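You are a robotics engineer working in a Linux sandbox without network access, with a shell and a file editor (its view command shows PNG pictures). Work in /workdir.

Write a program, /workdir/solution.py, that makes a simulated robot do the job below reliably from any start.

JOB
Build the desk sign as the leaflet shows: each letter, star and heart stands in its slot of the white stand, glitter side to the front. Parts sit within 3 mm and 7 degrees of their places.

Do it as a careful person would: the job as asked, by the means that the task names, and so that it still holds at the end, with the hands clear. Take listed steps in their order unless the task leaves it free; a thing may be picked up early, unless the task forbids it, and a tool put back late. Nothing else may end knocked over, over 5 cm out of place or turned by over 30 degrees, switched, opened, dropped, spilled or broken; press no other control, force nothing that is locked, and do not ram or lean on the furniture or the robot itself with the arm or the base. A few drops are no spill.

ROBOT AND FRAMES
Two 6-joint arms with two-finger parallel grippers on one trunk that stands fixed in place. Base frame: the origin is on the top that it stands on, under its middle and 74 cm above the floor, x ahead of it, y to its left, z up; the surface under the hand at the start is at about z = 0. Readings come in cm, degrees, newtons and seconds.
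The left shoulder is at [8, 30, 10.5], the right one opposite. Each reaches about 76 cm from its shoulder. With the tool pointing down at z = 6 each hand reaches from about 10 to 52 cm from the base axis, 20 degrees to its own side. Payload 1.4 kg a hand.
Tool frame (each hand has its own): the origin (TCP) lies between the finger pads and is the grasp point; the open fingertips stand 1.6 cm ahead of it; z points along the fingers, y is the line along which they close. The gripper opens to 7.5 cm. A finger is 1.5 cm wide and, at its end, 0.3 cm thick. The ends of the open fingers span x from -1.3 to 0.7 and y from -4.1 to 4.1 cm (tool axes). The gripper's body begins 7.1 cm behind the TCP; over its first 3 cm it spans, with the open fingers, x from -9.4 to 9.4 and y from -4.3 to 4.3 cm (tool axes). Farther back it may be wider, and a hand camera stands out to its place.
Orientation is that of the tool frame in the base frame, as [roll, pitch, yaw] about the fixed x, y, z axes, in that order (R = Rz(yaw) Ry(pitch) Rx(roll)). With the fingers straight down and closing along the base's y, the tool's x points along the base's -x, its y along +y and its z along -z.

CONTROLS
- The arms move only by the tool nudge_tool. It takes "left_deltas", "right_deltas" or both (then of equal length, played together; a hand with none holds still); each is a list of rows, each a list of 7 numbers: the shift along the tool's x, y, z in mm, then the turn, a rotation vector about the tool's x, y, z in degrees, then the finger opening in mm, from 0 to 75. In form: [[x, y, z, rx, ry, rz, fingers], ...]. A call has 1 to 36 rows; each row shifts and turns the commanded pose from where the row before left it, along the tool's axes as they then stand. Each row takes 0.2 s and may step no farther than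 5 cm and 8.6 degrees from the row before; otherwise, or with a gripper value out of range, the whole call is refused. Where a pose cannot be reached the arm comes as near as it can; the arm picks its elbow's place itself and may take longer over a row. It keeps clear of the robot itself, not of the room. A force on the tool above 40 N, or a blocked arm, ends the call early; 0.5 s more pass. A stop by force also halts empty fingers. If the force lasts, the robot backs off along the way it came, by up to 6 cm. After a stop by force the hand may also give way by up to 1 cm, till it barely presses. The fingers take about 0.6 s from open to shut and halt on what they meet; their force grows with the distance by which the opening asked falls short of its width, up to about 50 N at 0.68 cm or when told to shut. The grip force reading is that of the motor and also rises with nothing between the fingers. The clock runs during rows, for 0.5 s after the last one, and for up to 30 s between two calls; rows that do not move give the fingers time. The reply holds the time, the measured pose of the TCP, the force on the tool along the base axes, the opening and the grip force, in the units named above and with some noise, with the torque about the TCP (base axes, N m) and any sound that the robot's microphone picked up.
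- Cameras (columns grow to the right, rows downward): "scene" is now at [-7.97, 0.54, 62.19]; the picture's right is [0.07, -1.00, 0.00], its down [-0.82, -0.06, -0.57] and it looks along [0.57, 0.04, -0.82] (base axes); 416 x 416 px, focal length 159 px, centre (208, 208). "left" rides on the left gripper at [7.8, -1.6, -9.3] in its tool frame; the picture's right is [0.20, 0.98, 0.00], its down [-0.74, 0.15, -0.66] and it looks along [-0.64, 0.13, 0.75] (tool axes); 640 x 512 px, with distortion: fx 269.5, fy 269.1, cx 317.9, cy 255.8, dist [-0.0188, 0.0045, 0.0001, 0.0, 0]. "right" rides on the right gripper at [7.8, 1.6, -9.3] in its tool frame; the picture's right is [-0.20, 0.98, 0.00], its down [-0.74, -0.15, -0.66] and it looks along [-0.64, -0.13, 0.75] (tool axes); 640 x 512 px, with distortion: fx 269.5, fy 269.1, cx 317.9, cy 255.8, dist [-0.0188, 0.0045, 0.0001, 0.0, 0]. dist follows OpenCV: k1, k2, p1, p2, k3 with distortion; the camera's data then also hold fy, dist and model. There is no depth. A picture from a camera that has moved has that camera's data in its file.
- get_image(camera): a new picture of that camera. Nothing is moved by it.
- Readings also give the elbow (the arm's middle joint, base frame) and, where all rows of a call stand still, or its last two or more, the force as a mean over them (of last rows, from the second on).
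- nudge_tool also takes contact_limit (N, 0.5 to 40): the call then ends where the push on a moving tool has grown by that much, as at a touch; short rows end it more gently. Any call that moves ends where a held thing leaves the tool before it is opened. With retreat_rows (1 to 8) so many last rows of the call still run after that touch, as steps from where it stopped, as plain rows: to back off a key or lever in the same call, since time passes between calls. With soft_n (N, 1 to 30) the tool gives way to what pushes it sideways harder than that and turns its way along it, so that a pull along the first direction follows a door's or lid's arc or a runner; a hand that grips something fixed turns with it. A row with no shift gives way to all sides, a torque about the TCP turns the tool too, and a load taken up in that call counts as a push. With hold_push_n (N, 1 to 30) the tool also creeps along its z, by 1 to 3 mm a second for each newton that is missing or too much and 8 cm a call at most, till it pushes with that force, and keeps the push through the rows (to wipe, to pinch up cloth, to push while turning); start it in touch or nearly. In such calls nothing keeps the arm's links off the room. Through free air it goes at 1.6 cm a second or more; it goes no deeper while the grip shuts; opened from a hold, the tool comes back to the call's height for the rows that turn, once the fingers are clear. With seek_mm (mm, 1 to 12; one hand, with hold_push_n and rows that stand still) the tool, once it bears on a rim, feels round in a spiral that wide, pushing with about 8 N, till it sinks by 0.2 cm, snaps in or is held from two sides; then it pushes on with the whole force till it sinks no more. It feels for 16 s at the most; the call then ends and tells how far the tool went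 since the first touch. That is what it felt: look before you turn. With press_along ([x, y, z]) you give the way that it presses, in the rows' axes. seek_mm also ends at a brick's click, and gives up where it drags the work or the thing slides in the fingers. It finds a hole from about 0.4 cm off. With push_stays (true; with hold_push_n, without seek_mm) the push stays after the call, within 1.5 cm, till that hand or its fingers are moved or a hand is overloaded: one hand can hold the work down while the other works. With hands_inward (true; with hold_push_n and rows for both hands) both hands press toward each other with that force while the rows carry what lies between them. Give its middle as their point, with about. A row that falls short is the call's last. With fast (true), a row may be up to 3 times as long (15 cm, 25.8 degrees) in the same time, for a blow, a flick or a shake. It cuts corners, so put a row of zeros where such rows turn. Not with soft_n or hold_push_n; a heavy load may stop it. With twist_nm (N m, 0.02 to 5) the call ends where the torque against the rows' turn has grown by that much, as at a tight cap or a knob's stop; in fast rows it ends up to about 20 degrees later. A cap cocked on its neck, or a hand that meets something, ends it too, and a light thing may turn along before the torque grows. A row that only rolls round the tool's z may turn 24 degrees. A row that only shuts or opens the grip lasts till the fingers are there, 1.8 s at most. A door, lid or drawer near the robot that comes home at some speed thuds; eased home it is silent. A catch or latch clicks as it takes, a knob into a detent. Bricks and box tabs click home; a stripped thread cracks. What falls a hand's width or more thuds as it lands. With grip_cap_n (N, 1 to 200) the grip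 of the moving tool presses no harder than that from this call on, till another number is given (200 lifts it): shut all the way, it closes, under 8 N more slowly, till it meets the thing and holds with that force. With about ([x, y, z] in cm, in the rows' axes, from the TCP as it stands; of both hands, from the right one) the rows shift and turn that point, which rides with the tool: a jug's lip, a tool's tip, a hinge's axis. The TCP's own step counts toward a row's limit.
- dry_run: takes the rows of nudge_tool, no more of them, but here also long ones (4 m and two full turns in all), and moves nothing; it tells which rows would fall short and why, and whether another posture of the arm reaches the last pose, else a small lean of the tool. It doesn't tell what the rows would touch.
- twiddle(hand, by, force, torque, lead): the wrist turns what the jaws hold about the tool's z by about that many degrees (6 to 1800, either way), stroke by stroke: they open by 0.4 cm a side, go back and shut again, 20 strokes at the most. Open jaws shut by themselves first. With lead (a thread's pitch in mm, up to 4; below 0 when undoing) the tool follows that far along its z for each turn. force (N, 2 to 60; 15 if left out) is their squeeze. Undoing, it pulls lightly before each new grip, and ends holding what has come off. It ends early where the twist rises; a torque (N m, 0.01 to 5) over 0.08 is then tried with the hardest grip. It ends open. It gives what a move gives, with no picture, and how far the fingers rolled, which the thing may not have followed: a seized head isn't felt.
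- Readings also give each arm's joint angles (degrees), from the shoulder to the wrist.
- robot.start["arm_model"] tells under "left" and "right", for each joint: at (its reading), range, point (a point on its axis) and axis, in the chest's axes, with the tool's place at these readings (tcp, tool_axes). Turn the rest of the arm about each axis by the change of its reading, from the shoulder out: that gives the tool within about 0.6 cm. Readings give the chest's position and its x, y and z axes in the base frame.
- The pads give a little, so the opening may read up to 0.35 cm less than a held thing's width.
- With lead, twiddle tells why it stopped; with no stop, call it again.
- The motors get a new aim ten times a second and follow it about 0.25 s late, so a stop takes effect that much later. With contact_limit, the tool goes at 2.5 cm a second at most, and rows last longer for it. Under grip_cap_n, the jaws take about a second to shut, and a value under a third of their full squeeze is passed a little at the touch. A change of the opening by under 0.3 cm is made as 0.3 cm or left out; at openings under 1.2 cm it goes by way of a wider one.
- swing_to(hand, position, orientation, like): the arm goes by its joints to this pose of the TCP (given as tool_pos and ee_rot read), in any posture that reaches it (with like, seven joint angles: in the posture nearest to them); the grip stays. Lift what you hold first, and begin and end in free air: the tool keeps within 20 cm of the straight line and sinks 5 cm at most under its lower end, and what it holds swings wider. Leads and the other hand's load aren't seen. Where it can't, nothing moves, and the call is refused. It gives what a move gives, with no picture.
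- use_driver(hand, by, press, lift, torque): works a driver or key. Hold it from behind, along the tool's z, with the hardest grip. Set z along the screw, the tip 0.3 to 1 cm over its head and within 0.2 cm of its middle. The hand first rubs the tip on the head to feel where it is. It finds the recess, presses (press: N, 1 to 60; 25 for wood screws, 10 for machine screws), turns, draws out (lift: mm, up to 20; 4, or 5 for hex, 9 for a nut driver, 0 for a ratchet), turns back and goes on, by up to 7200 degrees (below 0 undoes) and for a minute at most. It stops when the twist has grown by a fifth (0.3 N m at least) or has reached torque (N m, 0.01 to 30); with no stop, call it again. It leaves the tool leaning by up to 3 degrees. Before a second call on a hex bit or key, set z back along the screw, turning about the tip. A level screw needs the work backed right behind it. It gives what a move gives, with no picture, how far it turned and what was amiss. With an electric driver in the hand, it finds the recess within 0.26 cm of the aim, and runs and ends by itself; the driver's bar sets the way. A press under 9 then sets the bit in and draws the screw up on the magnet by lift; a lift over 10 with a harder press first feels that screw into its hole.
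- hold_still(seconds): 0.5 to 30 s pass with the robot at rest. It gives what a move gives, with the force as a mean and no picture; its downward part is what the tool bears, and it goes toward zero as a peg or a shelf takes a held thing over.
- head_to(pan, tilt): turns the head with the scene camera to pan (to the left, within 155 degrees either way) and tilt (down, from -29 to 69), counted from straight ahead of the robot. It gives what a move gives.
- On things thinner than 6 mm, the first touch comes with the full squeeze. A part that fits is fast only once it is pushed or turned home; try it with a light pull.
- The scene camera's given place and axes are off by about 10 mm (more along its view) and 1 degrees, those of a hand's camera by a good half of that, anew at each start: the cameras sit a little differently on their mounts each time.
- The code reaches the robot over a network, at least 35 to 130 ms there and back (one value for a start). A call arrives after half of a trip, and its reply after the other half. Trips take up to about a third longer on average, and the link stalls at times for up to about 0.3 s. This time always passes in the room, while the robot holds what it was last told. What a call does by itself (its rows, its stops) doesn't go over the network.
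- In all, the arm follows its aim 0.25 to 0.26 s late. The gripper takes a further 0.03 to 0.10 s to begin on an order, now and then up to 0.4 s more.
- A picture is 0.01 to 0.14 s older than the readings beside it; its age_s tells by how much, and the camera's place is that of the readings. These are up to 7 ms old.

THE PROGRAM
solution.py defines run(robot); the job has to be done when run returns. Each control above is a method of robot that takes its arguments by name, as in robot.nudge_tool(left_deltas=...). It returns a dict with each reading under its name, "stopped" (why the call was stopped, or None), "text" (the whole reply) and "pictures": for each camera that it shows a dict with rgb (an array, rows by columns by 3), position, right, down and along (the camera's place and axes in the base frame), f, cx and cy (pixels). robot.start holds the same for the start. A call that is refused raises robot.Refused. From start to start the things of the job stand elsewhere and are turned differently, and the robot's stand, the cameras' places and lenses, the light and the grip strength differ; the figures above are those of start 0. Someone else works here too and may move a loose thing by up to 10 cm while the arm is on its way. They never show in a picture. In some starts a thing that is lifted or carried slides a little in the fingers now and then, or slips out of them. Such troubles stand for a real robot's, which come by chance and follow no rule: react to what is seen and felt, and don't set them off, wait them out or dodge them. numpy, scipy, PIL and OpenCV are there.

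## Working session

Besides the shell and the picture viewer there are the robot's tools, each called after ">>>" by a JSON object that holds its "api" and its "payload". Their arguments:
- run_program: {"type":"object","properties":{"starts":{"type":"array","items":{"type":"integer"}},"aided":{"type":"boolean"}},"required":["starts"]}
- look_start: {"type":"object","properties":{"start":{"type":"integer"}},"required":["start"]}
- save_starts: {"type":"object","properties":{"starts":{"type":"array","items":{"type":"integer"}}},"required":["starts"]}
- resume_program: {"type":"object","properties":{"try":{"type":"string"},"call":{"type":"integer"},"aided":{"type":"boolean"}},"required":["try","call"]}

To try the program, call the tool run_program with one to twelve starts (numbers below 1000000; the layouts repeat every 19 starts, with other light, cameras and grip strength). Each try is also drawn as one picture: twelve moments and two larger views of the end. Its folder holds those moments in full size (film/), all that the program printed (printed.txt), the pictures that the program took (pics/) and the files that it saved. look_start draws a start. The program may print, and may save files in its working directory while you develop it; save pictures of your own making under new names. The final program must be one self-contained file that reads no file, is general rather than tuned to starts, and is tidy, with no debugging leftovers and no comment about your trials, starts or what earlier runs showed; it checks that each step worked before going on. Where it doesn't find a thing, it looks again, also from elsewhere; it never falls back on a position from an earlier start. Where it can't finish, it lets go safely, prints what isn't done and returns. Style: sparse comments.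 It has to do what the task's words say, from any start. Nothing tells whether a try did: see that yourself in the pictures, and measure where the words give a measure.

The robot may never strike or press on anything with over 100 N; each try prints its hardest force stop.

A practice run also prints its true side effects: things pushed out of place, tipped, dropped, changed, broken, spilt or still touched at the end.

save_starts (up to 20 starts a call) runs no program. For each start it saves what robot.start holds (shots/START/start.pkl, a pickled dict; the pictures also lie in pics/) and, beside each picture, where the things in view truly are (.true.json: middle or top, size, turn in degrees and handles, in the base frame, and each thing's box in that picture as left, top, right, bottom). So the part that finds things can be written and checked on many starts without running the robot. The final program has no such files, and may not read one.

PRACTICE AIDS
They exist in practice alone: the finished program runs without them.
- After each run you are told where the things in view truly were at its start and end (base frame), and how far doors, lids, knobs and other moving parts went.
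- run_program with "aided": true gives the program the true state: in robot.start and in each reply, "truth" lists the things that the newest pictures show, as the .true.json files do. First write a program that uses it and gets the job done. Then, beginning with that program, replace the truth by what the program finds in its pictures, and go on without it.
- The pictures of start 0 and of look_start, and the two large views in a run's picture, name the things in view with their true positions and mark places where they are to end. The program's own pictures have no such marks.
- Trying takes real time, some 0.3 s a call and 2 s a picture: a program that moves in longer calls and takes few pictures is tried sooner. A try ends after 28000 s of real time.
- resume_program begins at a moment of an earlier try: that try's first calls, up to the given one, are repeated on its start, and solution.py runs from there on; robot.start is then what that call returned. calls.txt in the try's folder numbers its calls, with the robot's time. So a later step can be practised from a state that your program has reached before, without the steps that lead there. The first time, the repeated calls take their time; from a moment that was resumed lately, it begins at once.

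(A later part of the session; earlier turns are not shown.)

```bash
cd /workdir; cat src/d_filter.py src/e_hand.py
```

```text
# ---------------------------------------------------------------- uncertain poses

def spread(shift, angle):
    """Standard deviations of a pose, from cm and degrees, each one number or three."""
    return np.r_[np.ones(3) * shift, np.ones(3) * angle * DEG]


FLOOR = spread(0.015, 0.08)


class Link:
    """An uncertain pose on a parent link (None: the base frame)."""

    def __init__(self, model, parent, T, sigma):
        self.model, self.parent, self.T = model, parent, T
        self.index = model.add(self, sigma)

    def pose(self):
        return self.T if self.parent is None else self.parent.pose() @ self.T

    def moved(self, T, v):
        return T @ step(v)

    def twists(self):
        """The twist in the base frame that each of the model's unknowns gives this link."""
        J = np.zeros((6, len(self.model.cov))) if self.parent is None else self.parent.twists()
        J[:, self.index] += adjoint(self.pose())
        return J

    def sigma(self):
        return np.sqrt(np.diag(self.model.cov)[self.index])

    def floor(self, view):
        """How exactly one picture can tell the pose at best."""
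        return FLOOR * view.coarseness

    def doubt(self, sigma, at=np.eye(4)):
        A = adjoint(at) * sigma
        self.model.cov[self.index, self.index] += A @ A.T

    def place(self, parent, T, sigma):
        self.parent, self.T = parent, T
        self.model.cov[self.index] = self.model.cov[:, self.index] = 0
        self.doubt(sigma)

    def hand_to(self, parent):
        A = np.eye(len(self.model.cov))
        self.T, A[self.index] = self.model.between(parent, self)
        self.parent, self.model.cov = parent, A @ self.model.cov @ A.T

    def expect(self, T, sigma):
        """Takes in that the pose on the parent is about T."""
        model, H = self.model, np.diag(sigma ** -2)
        term = np.eye(len(model.cov))[self.index], H, H @ step_of(inv(self.T) @ T), FLOOR
        model.cov = model.solve(model.save(), np.zeros(len(model.cov)), [term])[1]


class Offsets(Link):
    def moved(self, T, v):
        return T + v


class Joints(Offsets):
    """An arm whose true angles differ from the read ones by a steady part and by play."""

    STEADY = np.array([1.5, 0.8, 1.0, 2.5, 2.5, 2.2]) * DEG
    PLAY = np.array([0.17, 0.08, 0.12, 0.2, 0.25, 0.2]) * DEG

    def __init__(self, model, kinematics, read):
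        foot = Link(model, None, pose(kinematics.base), spread((1.3, 0.5, 0.5), (0.4, 0.8, 0)))
        super().__init__(model, foot, np.zeros(6), self.PLAY)
        self.steady = Offsets(model, None, np.zeros(6), self.STEADY)
        self.kinematics, self.read = kinematics, read

    def offsets(self):
        return self.T + self.steady.T

    def mount(self):
        return self.parent.T @ pose(-self.kinematics.base)

    def pose(self):
        return self.mount() @ self.kinematics.forward(self.read + self.offsets())

    def twists(self):
        _, points, axes = self.kinematics.chain(self.read + self.offsets())
        J = self.parent.twists()
        J[:, self.index] = J[:, self.steady.index] = adjoint(self.mount()) @ np.vstack([np.cross(points, axes).T, axes.T])
        return J

    def fade(self, travel):
        keep = np.exp(-(travel + 0.1 * travel.max()) / (12 * DEG))
        self.T = self.T * keep
        self.model.cov[self.index] *= keep[:, None]
        self.model.cov[:, self.index] *= keep
        self.doubt(self.PLAY * np.sqrt(1 - keep ** 2))


class Model:
    """A Kalman filter over all links, fed with the edges of their solids in pictures."""

    PIXEL = 0.6

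    def __init__(self):
        self.links, self.cov = [], np.zeros((0, 0))

    def add(self, link, sigma):
        self.links.append(link)
        self.cov = np.pad(self.cov, (0, 6))
        self.cov[-6:, -6:] = np.diag(sigma ** 2)
        return slice(len(self.cov) - 6, len(self.cov))

    def save(self):
        return [link.T for link in self.links], self.cov.copy()

    def restore(self, saved, change=None):
        for link, T in zip(self.links, saved[0]):
            link.T = T if change is None else link.moved(T, change[link.index])
        self.cov = saved[1].copy()

    def between(self, camera, body):
        """A body's pose in the camera, and its steps in its own frame for each unknown."""
        T = body.pose()
        return inv(camera.pose()) @ T, adjoint(inv(T)) @ (body.twists() - camera.twists())

    def uncertainty(self, camera, body):
        J = self.between(camera, body)[1]
        return J @ self.cov @ J.T

    def solve(self, prior, change, terms):
        """One Gauss-Newton step; each term is a body's Jacobian, information, pull and floor."""
        A, b = np.zeros_like(prior[1]), np.zeros(len(change))
        for J, H, g, floor in terms:
            ease = np.linalg.inv(np.eye(6) + H * floor ** 2)
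            A += J.T @ ease @ H @ J
            b += J.T @ ease @ g
        cov = np.linalg.solve(np.eye(len(b)) + prior[1] @ A, prior[1])
        change = cov @ (b + A @ change)
        self.restore(prior, change)
        return change, (cov + cov.T) / 2

    def lock(self, view, camera, groups):
        """Searches in turn for each rigid group of edges that may lie far off. Gives a first guess for fit."""
        prior = self.save()
        change, cov, found = np.zeros(len(self.cov)), self.cov, []
        for body, edges in groups.items():
            T, J = self.between(camera, body)
            rows = slopes(view, T, edges[0], view.normals(apply(T, edges[0]), edges[1] @ T[:3, :3].T))
            doubt = J @ cov @ J.T
            blur = np.sqrt(np.mean(np.sum(rows @ doubt * rows, 1)))
            if blur < 2.2:
                continue
            widths = [w for w in (20, 14, 10, 7, 5, 3.5, 2.5, 2) if w < 1.3 * blur]
            best, score = search(view, edges, T, 1.5 * doubt, widths)
            if score > 0.3:
                found.append((body, best, rows.T @ rows * 15 / len(rows)))
                for _ in range(3):
                    terms = []
                    for other, wanted, H in found:
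                        T, J = self.between(camera, other)
                        terms.append((J, H, H @ step_of(inv(T) @ wanted), FLOOR))
                    change, cov = self.solve(prior, change, terms)
        self.restore(prior)
        return change

    def fit(self, view, camera, find_edges, change, reaches=(5, 3, 2)):
        """Takes in a picture. Gives for each body how many edge points were due and what share was found."""
        prior = self.save()
        self.restore(prior, change)
        for reach in reaches:
            edges = find_edges()
            matches = self.match(view, camera, edges, reach)
            for _ in range(3):
                terms = []
                for body, (u, n, clear) in matches.items():
                    T, J = self.between(camera, body)
                    miss = np.sum((u - view.pixels(apply(T, edges[body][0]))) * n, 1)
                    rows = slopes(view, T, edges[body][0], n)
                    weight = clear / (1 + (miss / (0.4 * reach)) ** 2) ** 2 / self.PIXEL ** 2
                    terms.append((J, rows.T @ (rows * weight[:, None]), rows.T @ (weight * miss), body.floor(view)))
                change, cov = self.solve(prior, change, terms)
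        self.cov = cov
        return self.support(view, camera, edges)

    def match(self, view, camera, edges, reach):
        found, back = {}, inv(camera.pose())
        for body, (P, D, contrast) in edges.items():
            T = back @ body.pose()
            found[body] = view.match(apply(T, P), D @ T[:3, :3].T, contrast, reach)
        return found

    def support(self, view, camera, edges):
        shares = {}
        for body, (P, D, contrast) in edges.items():
            T = inv(camera.pose()) @ body.pose()
            Q = apply(T, P)
            slack = np.clip(0.085 * view.f / Q[:, 2].mean(), 1.2, 2.2)
            u, n, clear = view.match(Q, D @ T[:3, :3].T, contrast, round(slack + 0.8))
            weight = view.free(view.pixels(Q)) * np.minimum(np.linalg.norm(contrast, axis=1), 1) ** 2
            hit = (np.abs(np.sum((u - view.pixels(Q)) * n, 1)) < slack) & (clear > 0.1)
            way = np.abs(D).argmax(1)
            ways = [w @ hit / w.sum() + 0.2 for w in (weight * (way == k) for k in range(3)) if w.sum() > 15]
            shares[body] = Support(weight.sum(), min([weight @ hit / max(weight.sum(), 1e-6), *ways]))
        return shares


Support = collections.namedtuple("Support", "due share")


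def slopes(view, T, P, n):
    """How far a body's points move along image directions n for each step of its pose."""
    Q = apply(T, P)
    g = np.c_[n, -np.sum(n * Q[:, :2], 1) / Q[:, 2]] * view.f / Q[:, 2:] @ T[:3, :3]
    return np.c_[g, np.cross(P, g)]


# ---------------------------------------------------------------- the arms

class Trouble(Exception):
    """A step did not work, and things have to be looked at anew."""


def read_pose(reply, hand):
    return pose(reply[hand + "_tool_pos"], Rotation.from_euler("xyz", reply[hand + "_ee_rot"], degrees=True).as_matrix())


class Hand:
    ROW = np.array([0.1, 0.1, 0.1, DEG, DEG, DEG])
    FRICTION = np.array([0.2, 0.3, 0.45, 0.5, 0.45, 0.33]) * DEG

    def __init__(self, robot, model, name):
        self.robot, self.name = robot, name
        self.part, self.unsure, self.inspected, self.lags = None, False, False, []
        self.kinematics, self.gripper = Kinematics(robot.start, name), Gripper(name)
        self.command = read_pose(robot.start, name)
        self.opening = self.width = min(robot.start[name + "_width"], 7.5)
        self.mount = inv(self.command) @ View(robot.start["pictures"][name]).read
        self.joints = Joints(model, self.kinematics, self.commanded())
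        self.tool = Link(model, self.joints, pose(), spread(0.15, 0.3))
        self.camera = Link(model, self.tool, self.mount, spread((0.45, 0.45, 0.7), 0.45))

    def commanded(self):
        return self.kinematics.solve(self.command)[0]

    def note(self, read):
        self.joints.read = self.kinematics.solve(read)[0]

    def solve(self, T):
        """The angles to read when the tool is truly at T, and how far they stay from their limits."""
        q, spare = self.kinematics.solve(inv(self.joints.mount()) @ T @ inv(self.tool.T))
        q = q - self.joints.offsets()
        return q, min(spare + 4 * DEG, self.kinematics.solve(self.kinematics.forward(q))[1])

    def forward(self, q):
        return self.joints.mount() @ self.kinematics.forward(q + self.joints.offsets()) @ self.tool.T

    def offering(self, x):
        """The posture in which the hand shows what it holds to the other one."""
        side = self.gripper.side
        T = planar(x, -5 * side, 20, 30 * DEG * side) @ pose(R=turn((48 * DEG * side, 0, 0)))
        return self.solve(T @ tool_at((0, 0, 0), 0, 20 * DEG))[0]

    def skeleton(self, q):
        """The tool's true pose, and spheres along the upper arm (4), the forearm and the wrist."""
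        T, points, _ = self.kinematics.chain(q + self.joints.offsets())
        mount = self.joints.mount()
        _, shoulder, elbow, knuckle, wrist, _ = apply(mount, points)
        S = np.vstack([np.c_[np.linspace(shoulder, elbow, 6)[2:], (4, 4, 4.5, 5.5)],
                       np.c_[np.linspace(elbow, knuckle, 6)[1:], (7, 5.5, 5, 4.5, 4.5)], np.r_[wrist, 4.2]])
        return mount @ T @ self.tool.T, S

    def pieces(self):
        """Convex pieces that hold the hand and the arm, in the base frame."""
        T, S = self.skeleton(self.joints.read)
        S = np.vstack([np.r_[self.kinematics.base - (0, 0, 6), 4.5], S])
        arm = [np.vstack([corners(s[:3], 0.8 * s[3]) for s in pair]) for pair in zip(S, S[1:])]
        return [apply(T, P) for P in self.gripper.pieces(max(self.width, 0))], [*arm, apply(T, self.gripper.boom())]

    def rows(self, path):
        """The rows that lead through the postures, and the commanded pose after them."""
        rows, command = [], self.command
        for q in path:
            row = np.round(step_of(inv(command) @ self.kinematics.forward(q)) / self.ROW, 1)
            command = command @ step(row * self.ROW)
            rows.append([*map(float, row), round(10.0 * self.opening, 1)])
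        return {self.name + "_deltas": rows}, command

    def is_allowed(self, path):
        """Whether the robot finds the way through the postures clear of itself."""
        with contextlib.suppress(self.robot.Refused):
            return "fall short" not in self.robot.dry_run(**self.rows(path[::-(len(path) // 30 + 1)][::-1])[0])["text"]
        return True

    def play(self, path, opening=None):
        """Runs through the postures, one a row. Tells why the motion was stopped, if it was."""
        self.opening = self.opening if opening is None else opening
        path = [q for a, b in zip([self.commanded(), *path], path) for q in self.line(a, b, 4.5)]
        for first in range(0, len(path), 36):
            chunk = path[first:first + 36]
            travel = np.abs(np.diff([self.commanded(), *chunk], axis=0)).sum(0)
            rows, command = self.rows(chunk)
            try:
                self.reply = self.robot.nudge_tool(**rows)
            except self.robot.Refused as refusal:
                return str(refusal)
            self.command, self.width = command, self.reply[self.name + "_width"]
            self.note(read_pose(self.reply, self.name))
            self.joints.fade(travel)
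            fell_short = "out of reach" in self.reply["text"] or np.abs(self.joints.read - chunk[-1]).max() > 12 * DEG
            if self.reply["stopped"] or fell_short:
                why = self.reply["stopped"] or "it fell short"
                self.take_stock()
                return why
        return None

    def take_stock(self):
        """After a stop the commanded pose is unknown, so it is set to where the hand stands."""
        at = {key: self.reply[f"{self.name}_{key}"] for key in ("tool_pos", "ee_rot", "joint angles")}
        self.command = read_pose(self.reply, self.name)
        with contextlib.suppress(self.robot.Refused):
            self.reply = self.robot.swing_to(hand=self.name, position=at["tool_pos"], orientation=at["ee_rot"],
                                             like=at["joint angles"])
            self.note(read_pose(self.reply, self.name))

    def line(self, a, b, pace):
        """Postures from a to b with at most pace cm between them at the tool."""
        shift = step_of(inv(self.kinematics.forward(a)) @ self.kinematics.forward(b))
        angle = max(np.linalg.norm(shift[3:]), np.abs(b - a).max())
        rows = max(np.linalg.norm(shift[:3]) / pace, 15 * angle / pace, angle / (7.5 * DEG))
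        return list(np.linspace(a, b, int(rows) + 2)[1:])

    def move(self, path, opening=None):
        stopped = self.play([*path, path[-1]], opening)
        if stopped:
            raise Trouble(f"the {self.name} hand was stopped: {stopped}")

    def hold(self, part, unsure):
        part.leave()
        self.part, self.unsure, self.inspected = part, unsure, False

    def set_fingers(self, opening):
        self.move([self.commanded()] * 3, opening)

    def shift(self, way, pace):
        """Moves the tool along a straight line."""
        shares = np.linspace(0, 1, int(np.linalg.norm(way) / pace) + 2)[1:]
        self.move([self.kinematics.solve(pose(share * way) @ self.command)[0] for share in shares])

    def approach(self, q, height=1.2):
        """A way into a posture that is the same each time, so that friction and play are too."""
        T = self.kinematics.forward(q)
        high, low = (self.kinematics.solve(lifted(T, h))[0] for h in (height, height / 2))
        _, points, axes = self.kinematics.chain(q)
        swing, tilt = (np.cross(axes[k], T[:3, 3] - points[k]) for k in (0, 4))
        aside = np.array([1, 0, 0, 0, np.clip(-swing @ tilt / (tilt @ tilt), -1.8, 1.8), 1.5]) * DEG
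        path = self.line(self.commanded(), high + aside, 0.6)
        path += [high + aside, *np.linspace(high + aside, low, 4)[1:], *np.linspace(low, q, 5)[1:]]
        return path, -self.FRICTION * np.clip((q - high - aside) / (0.5 * DEG), -1, 1)
```

```bash
cd /workdir; cat dev/hook.py; cat dev/rv.py; head -c 5000 runs/026_start139/log.txt
```

```text
# ================= development hooks
import pickle, time, traceback, builtins
np.set_printoptions(linewidth=200, suppress=True, precision=2)
_N = [0, 0]
def yaw_of(T): return np.arctan2(T[1, 0], T[0, 0])
_T0 = time.time()
_C = collections.Counter()
_LOG = []
def _log(*a):
    _LOG.append('[%d] ' % _N[1] + ' '.join(map(str, a)))
    open('log.txt', 'a').write(_LOG[-1] + '\n')
def print(*a):
    _log('PRINT', *a); builtins.print('[%d]' % _N[1], *a)
def _wrap(cls, name, before=None, after=None):
    f = getattr(cls, name)
    def g(self, *a, **k):
        if before: before(self, *a, **k)
        r = f(self, *a, **k)
        if after: after(self, r, *a, **k)
        return r
    setattr(cls, name, g)
def _sd(v): return np.r_[v[:3] * 10, v[3:] / DEG]
def _state(w):
    return dict(model=w.model.save(), parents=[None if l.parent is None else w.model.links.index(l.parent) for l in w.model.links],
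                found=[t.found for t in w.things], unseen=[s.unseen for s in w.spots], astray=[t.astray for t in w.things],
                parts={n: (None if p.spot is None else w.spots.index(p.spot), p.flipped) for n, p in w.parts.items()},
                hands=[(h.joints.read.copy(), h.width, h.opening, h.part and h.part.name, h.command.copy()) for h in w.hands])
def _truth(w, view):
    things = getattr(view, 'truth', None)
    if not things: return ''
    things = things['things'] if isinstance(things, dict) else things
    for o in things:
        _TR[o['name'] + (str(o['centre'][1] > 0) if 'holder' in o['name'] else '')] = o
    txt = ''
    st = _TR.get('sign stand')
    for h in w.hands:
        if h.part and st:
            key = {'red star': 'star', 'blue star': 'star', 'heart': 'heart'}.get(h.part.name, h.part.name.lower() + ' letter')
            S = planar(*st['centre'][:2], .8, st['yaw'] * DEG) @ inv(w.stand.pose())
            c = apply(S @ h.part.pose(), h.part.boxes[0][0])
            cand = [o for o in things if o['name'].endswith(' ' + key)]
            if cand:
                o = min(cand, key=lambda o: np.linalg.norm(o['centre'] - c))
                txt += ' true %s tilt %s/%.0f' % ((S @ h.part.pose())[:3, :3].T @ (o['centre'] - c) * 10, o['tilt'], np.arccos(min(1, (S @ h.part.pose())[2, 2])) / DEG)
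    return txt
_TR = {}
def _before_take(w, view): w._pre = _state(w)
def _after_take(w, r, view):
    if not hasattr(view, 'number'): return
    pickle.dump(dict(pre=w._pre, post=_state(w), pic=view.raw, eye=view.eye and view.eye.name, truth=view.truth), open('v%03d.pkl' % view.number, 'wb'))
    txt = ' '.join('%s%s:%d/%.2f' % ('!' if missing(s) else '', t.name[:3], s.due, s.share) for t, s in view.supports.items() if s.due > 4 and (missing(s) or not isinstance(t, Part) or t.parent in [h.tool for h in w.hands]))
    for h in w.hands:
        for p in w.parts.values():
            if p.parent is h.tool and p.found:
                txt += ' | grip d %s sd %s' % (_sd(step_of(inv(w._pre['model'][0][w.model.links.index(p)]) @ p.T))[[0, 1, 2, 4]], _sd(p.sigma())[[0, 2, 4]])
    _log('  v%03d' % view.number, view.eye.name if view.eye else 'scene', txt, _truth(w, view))
def _after_pic(w, view, eye):
    view.number = _N[0]; _N[0] += 1; view.raw = w.robot.last_picture; view.truth = w.robot.last_truth
    pickle.dump(dict(pre=_state(w), post=_state(w), pic=view.raw, eye=view.eye and view.eye.name, truth=view.truth), open('v%03d.pkl' % view.number, 'wb'))
_wrap(World, 'take_in', _before_take, _after_take)
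_wrap(World, 'picture', None, _after_pic)
def _spot(w, s): return s and w.spots.index(s)
_wrap(Job, 'pick', lambda j, p, h, side, lean: (_C.update(['pick']), _log('PICK', p.name, h.name, side, lean, 'from', _spot(j.world, p.spot), 't=%d' % (time.time() - _T0))))
_wrap(Job, 'place', lambda j, h, s, f: (setattr(j.world, '_spot', (s, f)), _log('PLACE', h.part.name, _spot(j.world, s), f)), lambda j, r, h, s, f: (setattr(j.world, '_spot', None), s.part and _log('  seated', _sd(step_of(inv(s.seat(f)) @ s.part.T)))))
_wrap(Job, 'settle', None, lambda j, r, h, *a: (_C.update(['land'] if h.part else []), _log('  settled')))
_wrap(Job, 'inspect', lambda j, h: (_C.update(['inspect']), _log('INSPECT', h.unsure)))
_wrap(Job, 'survey', lambda j: (_C.update(['survey']), _log('SURVEY', [t.astray for t in j.world.carriers])))
_wrap(Job, 'identify', None, lambda j, r: _log('identified', [(p.name, _spot(j.world, p.spot), p.flipped) for p in j.world.parts.values()]))
def _after_play(h, stopped, path, *a, **k):
    w = _W[0]; r = h.reply; txt = ''
    if h.part and getattr(w, '_spot', None):
        e = _sd(step_of(inv(w._spot[0].pose(w._spot[1])) @ h.part.pose()))
        if e[2] < 24: _log('    foot', e, 'cmd-read', (h.command[:3, 3] - read_pose(r, h.name)[:3, 3]) * 10, 'F', r[h.name + '_wrist_force'], 'w', h.width)
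    off = np.abs(h.joints.read - h.commanded()).max() / DEG
    if stopped or off > 2.5 or 'short' in r['text'] or 'ound' in r['text']: _log('    !!', stopped, (h.joints.read - h.commanded()) / DEG, [l for l in r['text'].split('\n') if not l.startswith(('left', 'right', 'chest', 'head', 'clock'))])
_wrap(Hand, 'play', None, _after_play)
_W = []
_wrap(World, '__init__', lambda w, robot: _W.append(w))
class _Robot:
    def __init__(s, r): s._r = r; s.start = r.start; s.Refused = r.Refused
    def __getattr__(s, n):
        def f(**k):
            r = getattr(s._r, n)(**k); _N[1] += 1
            if n == 'get_image': s.last_picture = dict(r['pictures'][k['camera']]); s.last_truth = r.get('truth')
            if r.get('stopped') or 'ound' in r.get('text', ''): _log('    reply', n, r['stopped'], [l for l in r['text'].split('\n') if not l.startswith(('left', 'right', 'chest', 'head'))])
            return r
        return f
_run = run
def run(robot):
    pickle.dump({k: v for k, v in robot.start.items()}, open('start.pkl', 'wb'))
    try: _run(_Robot(robot))
    except Exception: print(traceback.format_exc()[-700:])
    print('real', round(time.time() - _T0), 'cpu', round(time.process_time()), dict(_C))
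_wrap(World, 'find', None, lambda w, r, view, thing, least: _log('  find', thing.name, r, thing.hint[:2, 3], round(yaw_of(thing.hint) / DEG)))

def _g(g): return 'at %s way %s w %.1f' % (apply(g.T, PAD), g.T[:3, :3] @ INWARD, g.width)
_wrap(Job, 'gather', lambda j, p, h, g, o: (_C.update(['gather']), _log('GATHER', p.name, h.name, _g(g), o, 't=%d' % (time.time() - _T0))))
_wrap(Job, 'hand_over', lambda j, h: (_C.update(['pass']), _log('PASS', h.part.name, h.name, 't=%d' % (time.time() - _T0))))
_wrap(Job, 'close_in', lambda j, h, p, g, *a: p.spot or _log('  close in', h.name, _g(g), p.centre()), lambda j, r, h, p, g, *a: _log('  closed', h.width, _sd(step_of(inv(p.pose() @ g.T) @ h.tool.pose()))))
_wrap(Job, 'recover', lambda j, p: (_C.update(['recover']), _log('RECOVER', p.name, p.centre())))
_wrap(Job, 'examine', lambda j, p, at: _log('  examine', at), lambda j, r, p, at: _log('  examined', r, r and (p.centre(), p.pose()[2, :3], _spot(j.world, p.spot))))
_wrap(Job, 'confirm', lambda j, p: (_C.update(['confirm']), _log('CONFIRM', p.name)))
_wrap(Job, 'set_down', lambda j, h: _log('SET DOWN'))
_wrap(Job, 'audit', lambda j: _log('AUDIT'), lambda j, r: _log('audited', *[str(_sd(step_of(inv(p.spot.T) @ p.T))[2:5].round(1)) for p in j.world.parts.values() if p.spot]))
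_wrap(World, 'refit', lambda w, v, p, c: setattr(w, '_T', p.T), lambda w, r, v, p, c: _log('  refit', r, _sd(step_of(inv(w._T) @ p.T))))
_wrap(Job, 'deliver', lambda j, h: setattr(j.world, '_spot', None))
from lib import *
class Replay:
    def __init__(s,run):
        s.dir=glob.glob(f'/workdir/runs/{int(run):03d}_*')[0] if str(run).isdigit() else run
        class R: pass
        s.robot=R();s.robot.start=pickle.load(open(s.dir+'/start.pkl','rb'));s.w=World(s.robot)
    def load(s,n,which='post'):
        d=pickle.load(open(s.dir+'/v%03d.pkl'%n,'rb'));st=d[which];w=s.w
        w.model.restore(st['model'])
        for l,p in zip(w.model.links,st['parents']): l.parent=None if p is None else w.model.links[p]
        for t,f in zip(w.things,st['found']): t.found=f
        for sp,u in zip(w.spots,st['unseen']): sp.unseen=u;sp.part=None
        for nme,(k,f) in st['parts'].items():
            p=w.parts[nme];p.spot=None if k is None else w.spots[k];p.flipped=f
            if p.spot: p.spot.part=p
        for h,(read,width,op,part,cmd) in zip(w.hands,st['hands']):
            h.joints.read=read;h.width=width;h.opening=op;h.part=w.parts[part] if part else None;h.command=cmd
        v=View(d['pic']);v.eye=next((h for h in w.hands if h.name==d['eye']),None);v.camera=v.eye.camera if v.eye else w.head_camera;v.T=v.camera.pose();v.pic=d['pic']
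        return v
    def show(s,v,centre=None,half=80,sc=4,gamma=.6,dots=True,label=''):
        w=s.w;E=w.edges(v);back=inv(v.T)
        im=(255*(v.rgb/255)**gamma).astype(np.uint8);x0=y0=0
        if centre is not None:
            c=v.pixels(apply(back,centre));x0,y0=np.clip(c-half,0,np.array(v.size)-2*half).astype(int);im=im[y0:y0+2*half,x0:x0+2*half]
        im=cv2.resize(im,None,fx=sc,fy=sc,interpolation=cv2.INTER_CUBIC)
        M=w.model.match(v,v.camera,E,2)
        for t,(P,D,c) in E.items() if dots else ():
            U=v.pixels(apply(back@t.pose(),P));u,n,clear=M[t];hit=(np.abs(np.sum((u-U)*n,1))<1.2)&(clear>.1)
            for u,h in zip(U,hit): cv2.circle(im,tuple(np.round(((u-(x0,y0)+.5)*sc-.5)*16).astype(int)),18,(0,255,0) if h else (255,0,255),-1,cv2.LINE_AA,4)
        im=(im[::-1,::-1,::-1] if v.eye else im[...,::-1]).copy()
        cv2.putText(im,label,(4,14),0,.5,(0,255,255),1);return im
if __name__=='__main__':
    r=Replay(sys.argv[1]);name=sys.argv[2];ims=[]
    for n in map(int,sys.argv[3:]):
        v=r.load(n)
        if name=='-': ims.append(r.show(v,None,sc=1,label=str(n)))
        else: ims.append(r.show(v,apply(r.w.parts[name].pose(),(0,0,2)),half=70,sc=3,label=str(n)))
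    sheet(ims,2 if name=='-' else 3)
[0] SURVEY [False, False, False]
[7]   v000 scene  
[7]   v000 scene boa:55/0.98 
[7]   find board True [34.16 10.03] -90
[7]   v000 scene boa:55/0.98 
[7]   v000 scene boa:55/0.98 
[7]   v000 scene sta:244/0.46 boa:52/0.99 
[7]   v000 scene sta:253/0.96 boa:53/0.99 
[7]   find stand True [30.55  9.73] 44
[7]   v000 scene sta:253/0.97 boa:53/0.99 
[7]   v000 scene sta:254/0.97 hol:45/0.97 boa:50/1.00 
[7]   v000 scene sta:254/0.96 hol:42/0.94 boa:50/0.99 
[7]   find holder True [ 28.77 -19.06] -91
[7]   v000 scene sta:253/0.96 hol:37/0.97 boa:50/1.00 
[7]   v000 scene sta:253/0.96 hol:36/0.97 hol:27/1.00 boa:48/1.00 
[7]   v000 scene sta:253/0.96 hol:36/0.96 hol:30/0.98 boa:48/1.00 
[7]   find holder True [29.07 40.07] -90
[10]   v001 left sta:220/0.99 hol:39/1.00 boa:18/1.00 
[10]   find stand True [30.33  9.77] 44
[15]   v002 right sta:85/0.86 !boa:22/0.07 !hol:12/0.29 
[15]   v002 right sta:85/0.86 !boa:24/0.07 
[15]   v002 right sta:86/0.86 hol:46/0.81 !boa:18/0.11 
[15]   v002 right sta:86/0.86 hol:45/0.76 !boa:19/0.11 
[15]   find holder True [ 34.29 -22.43] -87
[20]   v003 left sta:54/1.00 hol:44/1.00 boa:21/1.00 
[20]   find holder True [28.21 39.31] -90
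[23]   v004 left sta:58/0.98 hol:50/0.99 boa:21/1.00 
[28]   v005 right hol:34/0.88 !boa:14/0.00 
[31]   v006 right hol:16/0.81 boa:4/0.00 
[34]   v007 right hol:7/0.71 boa:10/0.12 
[37]   v008 right hol:9/0.66 boa:8/0.00 
[40]   v009 right hol:25/0.88 !boa:13/0.00 
[40] identified [('red star', 13, 0), ('V', 11, 0), ('O', 14, 0), ('T', 19, 1), ('E', 15, 0), ('blue star', 16, 0), ('U', 17, 1), ('S', 10, 1), ('A', 18, 0), ('heart', 12, 0)]
[40] PICK V right 0 15 from 11 t=88
[43]   v010 right hol:42/0.67 boa:10/0.04 !red:54/0.24 !O:69/0.31 !hea:50/0.36 !S:14/0.36 
[46]   v011 right hol:39/0.64 boa:9/0.00 !red:69/0.20 !O:72/0.20 !hea:33/0.24 !S:16/0.32 
[47]   settled
[49]   v012 right hol:45/0.98 boa:7/0.00 
[50]   closed 1.15 [ 0.32  0.58  2.16  0.45  0.8  -0.47]
[51]   v013 right hol:39/0.71 boa:8/0.00 V:14/1.00 | grip d [0.13 0.04 0.11 0.04] sd [0.55 0.32 0.58] 
[53]   v014 right hol:49/0.94 boa:9/0.00 V:12/0.79 !S:34/0.39 | grip d [-0.09  0.02  0.05 -0.04] sd [0.64 0.38 0.72] 
[53] PLACE V 1 0
[56]   v015 right V:19/0.50 !sta:124/0.00 !hol:13/0.00 !hol:87/0.12 !boa:24/0.00 !T:42/0.14 !E:69/0.08 !blu:53/0.04 !U:68/0.00 !A:33/0.00 | grip d [ 0. -0. -0. -0.] sd [0.66 0.4  0.73] 
[56] PRINT Looking again: the stand isn't where it was.
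[56] SURVEY [np.True_, False, np.True_]
[61]   v016 scene sta:249/0.97 hol:62/0.98 boa:48/1.00 !hol:91/0.01 !red:57/0.12 !O:54/0.05 !S:66/0.00 !hea:60/0.00 | grip d [-0. -0.  0.  0.] sd [0.66 0.4  0.73] 
[61]   v016 scene sta:250/0.97 hol:64/0.98 boa:48/1.00 !hol:91/0.01 !red:59/0.12 !O:56/0.05 !S:67/0.00 !hea:61/0.00 | grip d [ 0. -0.  0.  0.] sd [0.66 0.4  0.73] 
[61]   find stand True [29.73  9.62] 44
[61]   v016 scene sta:250/0.97 hol:65/0.96 boa:48/1.00 !hol:91/0.01 !red:60/0.10 !O:56/0.03 !S:61/0.00 !hea:60/0.00 | grip d [ 0. -0.  0.  0.] sd [0.66 0.4  0.73] 
[61]   v016 scene sta:250/0.97 hol:65/0.96 boa:53/0.99 | grip d [ 0. -0.  0.  0.] sd [0.66 0.4  0.73] 
[61]   v016 scene sta:250/0.97 hol:106/0.99 hol:65/0.96 boa:52/1.00 | grip d [ 0.01 -0.   -0.01  0.  ] sd [0.66 0.4  0.73] 
[61]   v016 scene sta:250/0.97 hol:65/0.96 boa:52/0.99 !hol:106/0.37 !red:56/0.20 !hea:74/0.03 | grip d [-0.    0.    0.01 -0.  ] sd [0.66 0.4  0.73] 
[61]   find holder True [ 28.18 -19.56] -90
[61]   v016 scene sta:250/0.97 hol:104/0.99 hol:64/0.96 boa:52/1.00 | grip d [ 0.01 -0.   -0.01  0.  ] sd [0.66 0.4  0.73] 
[61]   find holder True [28.12 39.78] -90
[64]   v017 left sta:223/0.99 hol:96/0.89 boa:18/1.00 V:6/0.00 | grip d [-0.04 -0.   -0.    0.01] sd [0.65 0.4  0.73] 
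[64]   find stand True [29.62  9.71] 44
[67]   v018 left sta:13/0.93 hol:121/1.00 boa:18/1.00 !V:34/0.00 | grip d [-0.01 -0.    0.01  0.01] sd [0.65 0.4  0.73] 
[67]   find holder True [ 28.05 -19.5 ] -90
[70]   v019 left sta:58/0.98 hol:102/0.99 boa:22/0.99 | grip d [-0.  0.  0.  0.] sd [0.65 0.4  0.73] 
[70]   find holder True [28.01 39.61] -90
[70] INSPECT True
[77]   v020 left hol:54/0.73 boa:11/0.93 !V:23/0.00 !hea:55/0.00 | grip d [-0.  0.  0. -0.] sd [0.65 0.4  0.73] 
[77]   v020 left hol:53/0.75 boa:11/1.00 !V:63/0.30 !hea:36/0.00 | grip d [-0.  0.  0. -0.] sd [2.52 4.01 4.07] 
[77]   refit False [0. 0. 0. 0. 0. 0.]
[80]   v021 left hol:29/1.00 boa:18/0.70 !V:44/0.00 | grip d [ 0. -0. -0.  0.] sd [0.65 0.4  0.73] 
[80]   v021 left hol:29/1.00 boa:17/0.81 !V:74/0.05 | grip d [ 0.01 -0.   -0.    0.  ] sd [3.7  3.87 4.07] 
[80]   refit False [0. 0. 0. 0. 0. 0.]
[83]   v022 left hol:65/0.72 boa:14/0.97 !red:30/0.00 !V:18/0.00 !O:51/0.14 | grip d [ 0. -0. -0.  0.] sd [0.65 0.4  0.73] 
[83]   v022 left hol:66/0.72 boa:14/0.97 !red:36/0.00 !V:90/0.17 !O:48/0.14 | grip d [ 0. -0. -0.  0.] sd [3.99 3.8  4.07] 
[83]   refit False [0. 0. 0. 0. 0. 0.]
[86]   v023 left hol:66/0.70 boa:13/0.97 !red:29/0.03 !V:22/0.00 !O:53/0.09 | grip d [ 0. -0. -0.  0.] sd [0.65 0.4  0.7
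```

```bash
cd /workdir; cat src/c_vision.py
```

```text
# ---------------------------------------------------------------- pictures

TONES = np.array([[0.3, 1.2, 0], [0.5, -1.2, 1.2], [0.2, 0, -1.2]], np.float32)  # brightness, two hues
GLARE_SLANT, SHEEN_SLANT = 0.19, 0.3


def contrasts():
    """The step in tones across an edge between two labels; zero where it can't be relied on."""
    tones = COLOURS @ TONES
    tones[BACK:] = tones[SIDE] + (tones[BACK:] - tones[SIDE]) * (0, 0.7, 0.7)
    table = (tones[:, None] - tones[None]) / (15 + (tones[:, None, :1] + tones[None, :, :1]) / 2)
    table[GLARE, :SLOT] = table[:SLOT, GLARE] = table[SHEEN] = table[:, SHEEN] = table[SLOT:, SLOT:] = 0
    return table


CONTRAST = contrasts()


class View:
    """A picture, freed of distortion, with the pose of its camera."""

    def __init__(self, picture):
        rgb = np.asarray(picture["rgb"], np.float32)
        self.size = rgb.shape[1::-1]
        self.f = picture["f"]
        self.coarseness = 1 if "dist" in picture else np.repeat((15, 6), 3)
        self.centre = np.array([picture["cx"], picture["cy"]]) - 0.5
        if "dist" in picture:
            K = np.array([[self.f, 0, self.centre[0]], [0, picture["fy"], self.centre[1]], [0, 0, 1]])
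            square = K.copy()
            square[1, 1] = self.f
            maps = cv2.initUndistortRectifyMap(K, np.array(picture["dist"], float), None, square, self.size, cv2.CV_32FC1)
            rgb = np.clip(cv2.remap(rgb, *maps, cv2.INTER_CUBIC, borderMode=cv2.BORDER_REPLICATE), 0, 255)
        self.rgb = rgb
        self.tones = rgb @ TONES
        self.read = frame(picture["right"], picture["down"], picture["along"], picture["position"])
        self.T = self.read
        self.hues = self.tones[..., 1:] / (15 + self.tones[..., :1])
        self.blocked = np.zeros(rgb.shape[:2], np.uint8)

    def pixels(self, P):
        return P[..., :2] / np.maximum(P[..., 2:], 1e-3) * self.f + self.centre

    def inside(self, u, border=3):
        return ((u > border) & (u < np.array(self.size) - 1 - border)).all(-1)

    def free(self, u):
        return self.inside(u) & (pick(self.blocked, u) == 0)

    def draw(self, bodies):
        """Labels, inverse depths and body numbers of (solid, pose in the camera) pairs."""
        w, h = self.size
        labels, owner = np.zeros((h, w), np.uint8), np.full((h, w), -1, np.int8)
        nearness = np.zeros((h, w), np.float32)
        xs, ys = (((np.arange(n) - c) / self.f).astype(np.float32) for n, c in zip(self.size, self.centre))
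        for number, (solid, T) in enumerate(bodies):
            for loops, normal, label in solid.faces:
                n = T[:3, :3] @ normal
                offset = n @ apply(T, loops[0][0])
                if offset > -1e-3:
                    continue
                if solid.glossy:
                    slant = -offset / np.linalg.norm(apply(T, loops[0][0]))
                    label = GLARE if slant < GLARE_SLANT else SHEEN if slant < SHEEN_SLANT else label
                rims = [self.pixels(P) for P in (ahead(apply(T, loop)) for loop in loops) if len(P)]
                if not rims:
                    continue
                x0, y0 = np.maximum(np.floor(rims[0].min(0)), 0).astype(int)
                x1, y1 = np.minimum(np.ceil(rims[0].max(0)) + 1, self.size).astype(int)
                if x0 >= x1 or y0 >= y1:
                    continue
                mask = np.zeros((y1 - y0, x1 - x0), np.uint8)
                cv2.fillPoly(mask, [np.round((u - (x0, y0)) * 16).astype(np.int32) for u in rims], 1, shift=4)
                a, b, c = (n / offset).astype(np.float32)
                near = np.minimum(a * xs[None, x0:x1] + (b * ys[y0:y1, None] + c),
                                  np.float32(1 / max(apply(T, loops[0])[:, 2].min(), 0.5)))
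                won = (mask > 0) & (near > nearness[y0:y1, x0:x1])
                for target, value in ((nearness, near), (labels, label), (owner, number)):
                    np.copyto(target[y0:y1, x0:x1], value, where=won)
        return labels, nearness, owner

    def normals(self, P, D):
        t = unit(self.pixels(P + 0.01 * D) - self.pixels(P))
        return np.stack([-t[..., 1], t[..., 0]], -1)

    def edges(self, bodies, border=3):
        """For each body, its edge points that should show: point, direction and expected contrast."""
        labels, nearness, _ = self.draw(bodies)
        farthest = 1 / np.maximum(cv2.erode(nearness, np.ones((3, 3), np.uint8)), 1e-4)
        found = []
        for solid, T in bodies:
            E = solid.edges
            P, D = apply(T, E[:, 0]), E[:, 1] @ T[:3, :3].T
            less, more = np.sort([-np.sum(E[:, k] @ T[:3, :3].T * unit(P), 1) for k in (2, 3)], 0)
            shows = (more > SHEEN_SLANT) & (less < GLARE_SLANT) if solid.glossy else (more > 0) & (less * E[:, 4, 0] <= 0)
            u, n = self.pixels(P), self.normals(P, D)
            sides = [pick(labels, u + s * n) for s in (1.6, -1.6, 2.8, -2.8)]
            contrast, wider = CONTRAST[sides[0], sides[1]], CONTRAST[sides[2], sides[3]]
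            size = np.linalg.norm(contrast, axis=1)
            keep = (shows & (P[:, 2] > 1) & self.inside(u, border) & (P[:, 2] < pick(farthest, u) + 0.15)
                    & (size > 0.3) & (np.linalg.norm(wider - contrast, axis=1) < 0.4 * size) & (pick(self.blocked, u) == 0))
            found.append((E[keep, 0], E[keep, 1], contrast[keep]))
        return found

    def match(self, P, D, contrast, reach):
        """Looks across each edge point for the expected contrast: where it lies, and how clear it is."""
        u, n = self.pixels(P), self.normals(P, D)
        s = np.arange(-2 * reach - 3, 2 * reach + 4) / 2
        line = u[:, None] + s[:, None] * n[:, None]
        along = n[:, None, ::-1] * (1, -1)
        tones = sum(sample(self.tones, line + k * along) for k in (-1, 0, 1)) / 3
        change = (tones[:, 4:] - tones[:, :-4]) / (15 + tones[:, :, 0].mean(1))[:, None, None]
        weights = np.maximum(1.4 * np.abs(unit(contrast)), (0.35, 1, 1)).clip(max=1)  # shadows spoil mere brightness
        change, contrast = change * weights[:, None], contrast * weights
        size = np.linalg.norm(contrast, axis=1)
        gain = np.einsum("nsk,nk->ns", change, unit(contrast))
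        s = s[2:-2]
        peak = (gain[:, 1:-1] >= gain[:, 2:]) & (gain[:, 1:-1] > gain[:, :-2]) & self.free(line[:, 3:-3])
        peak &= gain[:, 1:-1] > 0.55 * np.linalg.norm(change[:, 1:-1], axis=2)
        merit = np.minimum(gain[:, 1:-1] / size[:, None], 0.8) * peak
        best = (merit * np.exp(-0.5 * (s[1:-1] / reach) ** 2)).argmax(1)
        rows = np.arange(len(u))
        a, b, c = (gain[rows, best + k] for k in range(3))
        shift = s[best + 1] + np.clip(0.25 * (a - c) / np.minimum(a - 2 * b + c, -1e-6), -0.25, 0.25)
        clear = np.clip((merit[rows, best] - 0.12) / 0.3, 0, 1) * np.minimum(size / 0.7, 1)
        return u + shift[:, None] * n, n, clear * self.free(u)

    def agreement(self, edges, poses, width):
        """How well the picture's contrast, taken that wide, bears out the edges at each of many poses."""
        P, D, contrast = edges
        P, D = np.einsum("hij,nj->hni", poses[:, :3, :3], P) + poses[:, None, :3, 3], np.einsum("hij,nj->hni", poses[:, :3, :3], D)
        u, n = self.pixels(P), self.normals(P, D)
        soft = cv2.GaussianBlur(self.tones, (0, 0), width / 2.5)
        a, b = sample(soft, u + width * n), sample(soft, u - width * n)
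        gain = np.sum((a - b) / (15 + (a[..., :1] + b[..., :1]) / 2) * contrast, -1) / np.sum(contrast ** 2, -1)
        seen = self.free(u + width * n) & self.free(u - width * n)
        return np.where(seen, np.clip(gain, -0.4, 0.8), 0.25).mean(1)


def ahead(P, near=0.5):
    """The piece of a polygon that lies before the camera."""
    if P[:, 2].min() > near:
        return P
    kept = []
    for a, b in zip(P, np.roll(P, -1, 0)):
        if a[2] > near:
            kept.append(a)
        if (a[2] > near) != (b[2] > near):
            kept.append(a + (b - a) * (near - a[2]) / (b[2] - a[2]))
    return np.array(kept)


def pick(image, u):
    x, y = (np.clip(u[..., k] + 0.5, 0, image.shape[1 - k] - 1).astype(int) for k in (0, 1))
    return image[y, x]


def sample(image, u):
    u = np.clip(u, -10, 5000).astype(np.float32)
    return cv2.remap(image, u[..., 0], u[..., 1], cv2.INTER_LINEAR, borderMode=cv2.BORDER_REPLICATE)


def steps(v):
    T = np.tile(np.eye(4), (len(v), 1, 1))
    T[:, :3, :3], T[:, :3, 3] = Rotation.from_rotvec(v[:, 3:]).as_matrix(), v[:, :3]
    return T


def search(view, edges, T, spread, widths, count=900):
    """A wide search for a body's pose in the camera; spread is the covariance of a step in its own frame."""
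    rng = np.random.default_rng(0)
    chosen = rng.permutation(len(edges[0]))[:260]
    edges = [e[chosen] for e in edges]
    stiffness = np.linalg.inv(spread + 1e-10 * np.eye(6))
    mean, cov = np.zeros(6), spread
    for width in widths:
        v = rng.multivariate_normal(mean, cov, count, method="eigh")
        v[0] = mean
        score = view.agreement(edges, T @ steps(v), width) - 0.003 * np.sum(v @ stiffness * v, 1)
        best = v[np.argsort(-score)[:count // 30]]
        mean, cov = best[:count // 90].mean(0), 1.5 * np.cov(best.T) + 0.002 * spread
    T = T @ step(mean)
    return T, view.agreement(edges, T[None], widths[-1])[0]


def block(view, pieces, margin):
    """Marks the pixels that convex pieces, given in the camera's frame, may cover."""
    mask = np.zeros_like(view.blocked)
    for P in pieces:
        front, back = P[P[:, 2] > 0.5], P[P[:, 2] <= 0.5]
        cuts = [a + (b - a) * (a[2] - 0.5) / (a[2] - b[2]) for a in front for b in back]
        if len(front):
            u = view.pixels(np.vstack([front, *cuts]))
            cv2.fillConvexPoly(mask, cv2.convexHull(np.round(u).astype(np.int32)), 1)
    view.blocked |= cv2.dilate(mask, cv2.getStructuringElement(cv2.MORPH_ELLIPSE, (2 * margin + 1,) * 2))


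def materials(view):
    """How much each pixel looks like the mat, the holders' wood and the stand's stone."""
    bright = (view.tones[..., 0] > 70) & (view.blocked == 0)
    mat = bright & (view.hues[..., 0] < min(-0.15, np.percentile(view.hues[bright, 0], 1) + 0.12))
    hues = view.hues - (np.median(view.hues[mat], 0) - (-0.32, 0.01) if mat.sum() > 200 else 0)
    distance = np.linalg.norm(hues[:, :, None] - np.float32([(-0.32, 0.01), (0.12, 0.19), (0, 0)]), axis=3)
    maps = ((distance == distance.min(2, keepdims=True)) & bright[..., None]).astype(np.float32)
    maps[view.blocked > 0] = 0.4
    return {MAT: maps[..., 0], WOOD: maps[..., 1], STONE: maps[..., 2]}


GROUND = np.stack(np.meshgrid(np.arange(-10, 90, 0.75), np.arange(-80, 90, 0.75), indexing="ij"), -1)


def from_above(view, image, z):
    P = apply(inv(view.T), np.dstack([GROUND, np.full(GROUND.shape[:2], z)]))
    u = view.pixels(P)
    return np.where(view.inside(u) & (P[..., 2] > 1), sample(image, u), 0.4).astype(np.float32)


def best_rectangle(inside, around, size, allowed):
    """The place and turn at which a rectangle best covers one map and is framed by another."""
    reach = int(np.hypot(*size) / 1.5) + 5
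    grid = np.stack(np.meshgrid(*[np.arange(-reach, reach + 1) * 0.75] * 2, indexing="ij"), -1)
    best = (-np.inf, None)
    for yaw in np.arange(-180, 0, 3) * DEG:
        out = (np.abs(grid @ turn((0, 0, yaw))[:2, :2]) - np.divide(size, 2)).max(2)
        core, ring = np.clip(0.5 - out, 0, 1), np.clip(1.5 - np.abs(out - 1.5), 0, 1)
        score = sum(cv2.filter2D(m, -1, np.float32(k / k.sum())) for m, k in ((inside, core), (around, ring)))
        at = np.unravel_index(np.where(allowed, score, -1).argmax(), score.shape)
        if score[at] > best[0]:
            best = score[at], planar(*GROUND[at], BOARD_TOP, yaw)
    return best[1]


def oddness(view, labels):
    """From 1, where something unforeseen shows, to -1 for bare background; 0 where that can't be told."""
    unclear = (view.blocked > 0) | (cv2.dilate(np.uint8(labels >= GLARE), np.ones((3, 3))) > 0)
    odd = np.ones(labels.shape, np.float32)
    for label in range(GLARE):
        own = (labels == label) & ~unclear
        if own.any():
            light = np.percentile(view.tones[own, 0], 20 if label in (WOOD_SIDE, STONE_SIDE) else 50)
            darker = np.maximum(1 - view.tones[..., 0] / (light + 1), 0)
            tinted = np.linalg.norm(view.hues - np.median(view.hues[own], 0), axis=2)
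            value = 4 * (np.hypot(darker / 0.5, tinted / 0.3) - 1)
            if label == MAT:  # what is dark but keeps the mat's hue may be a shadow
                value = np.minimum(value, np.maximum(8 * (tinted - 0.16), -0.1))
            np.minimum(odd, value, out=odd, where=cv2.dilate(np.uint8(own), np.ones((5, 5))) > 0)
    return np.where(unclear, 0, np.maximum(odd, -1)).astype(np.float32)


class Cutout:
    """What a picture shows of a part near a place, on a coarse grid: oddness, and likeness to its glitter."""

    CELL, SIZE = 0.3, 50

    def __init__(self, view, odd, nearness, part, place):
        self.view, self.back, self.part = view, inv(view.T), part
        P = apply(self.back, place)
        if P[2] < 5:
            P = np.array([1e3, 0, 5])  # far outside the picture
        self.scale = P[2] / self.CELL
        self.corner = P[:2] / P[2] * self.scale - self.SIZE / 2
        grid = np.stack(np.meshgrid(*[np.arange(self.SIZE) + 0.5] * 2), -1)
        u = (self.corner + grid) / self.scale * view.f + view.centre
        hidden = (nearness * (P[2] - 2.5) > 1) & (odd < 0)
        tint = cv2.blur(view.hues, (3, 3)) @ np.float32(unit((COLOURS @ TONES)[part.glitter, 1:]))
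        maps = np.where(hidden, 0.3 * odd, odd), np.clip((tint - 0.36) / 0.12, -0.5, 1) * (odd > 0)
        self.odd, self.glitter = ((sample(cv2.GaussianBlur(m, (0, 0), 0.3 * view.f / self.scale), u) * view.inside(u)).ravel()
                                  for m in maps)

    def index(self, points, poses):
        T = np.float32(self.back @ poses)
        P = T[:, :3, :3] @ np.float32(points.T) + T[:, :3, 3:]
        x, y = (np.clip(P[:, k] / np.maximum(P[:, 2], 1) * np.float32(self.scale) - np.float32(self.corner[k]), 0, self.SIZE - 1)
                for k in (0, 1))
        return y.astype(int) * self.SIZE + x.astype(int)

    def covered(self, points, poses):
        """For each pose, the cells that the points cover."""
        shown = np.zeros((len(poses), self.SIZE ** 2), np.float32)
        shown[np.arange(len(poses))[:, None], self.index(points, poses)] = 1
        return shown

    def sparkle(self, poses):
        """For each pose, how much glitter shows where the part's front would."""
        facing = np.sum(poses[:, :3, 1] * (poses[:, :3, 3] - self.view.T[:3, 3]), 1) > 0
        return facing * (self.covered(self.part.front, poses) @ self.glitter)

    def score(self, poses):
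        return self.covered(self.part.points, poses) @ self.odd + self.sparkle(poses)


def trace(cutouts, poses, at, sigma, penalty=lambda poses: 0, brood=30):
    """Breeds from many poses the one that suits the pictures best; steps are taken in the frame at."""
    def score(T):
        return np.concatenate([sum(c.score(some) for c in cutouts) - penalty(some)
                               for some in np.array_split(T, len(T) // 200 + 1)])
    rng, scores = np.random.default_rng(0), score(poses)
    for kept, scale in zip((80, 64, 48, 32, 24, 16, 8, 6, 4, 4, 3, 3), np.geomspace(1, 0.12, 12)):
        v = rng.normal(size=(kept * brood, 6)) * sigma * scale
        v[::brood] = 0
        trials = np.repeat(poses[np.argsort(-scores)[:kept]], brood, 0) @ at @ steps(v) @ inv(at)
        table = score(trials).reshape(kept, brood)
        poses, scores = trials[np.arange(kept) * brood + table.argmax(1)], table.max(1)
    return poses[scores.argmax()]


def purity(cutouts, T):
    """The mean oddness under the part at pose T, where it can be told."""
    under = np.concatenate([c.odd[c.covered(c.part.points, T[None])[0] > 0] for c in cutouts])
    return under.sum() / (np.abs(under).sum() + 5)


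def back_to_front(cutouts, T):
    """Whether the glitter is on the other face than pose T has it."""
    as_is, turned = sum(c.sparkle(np.array([T, T @ ABOUT_FACE])) for c in cutouts)
    return turned - as_is > 15
```

```bash
cd /workdir/dev; python rv.py ../runs/026_start139 - 2 5 10 15
```

```text
(no output)
```

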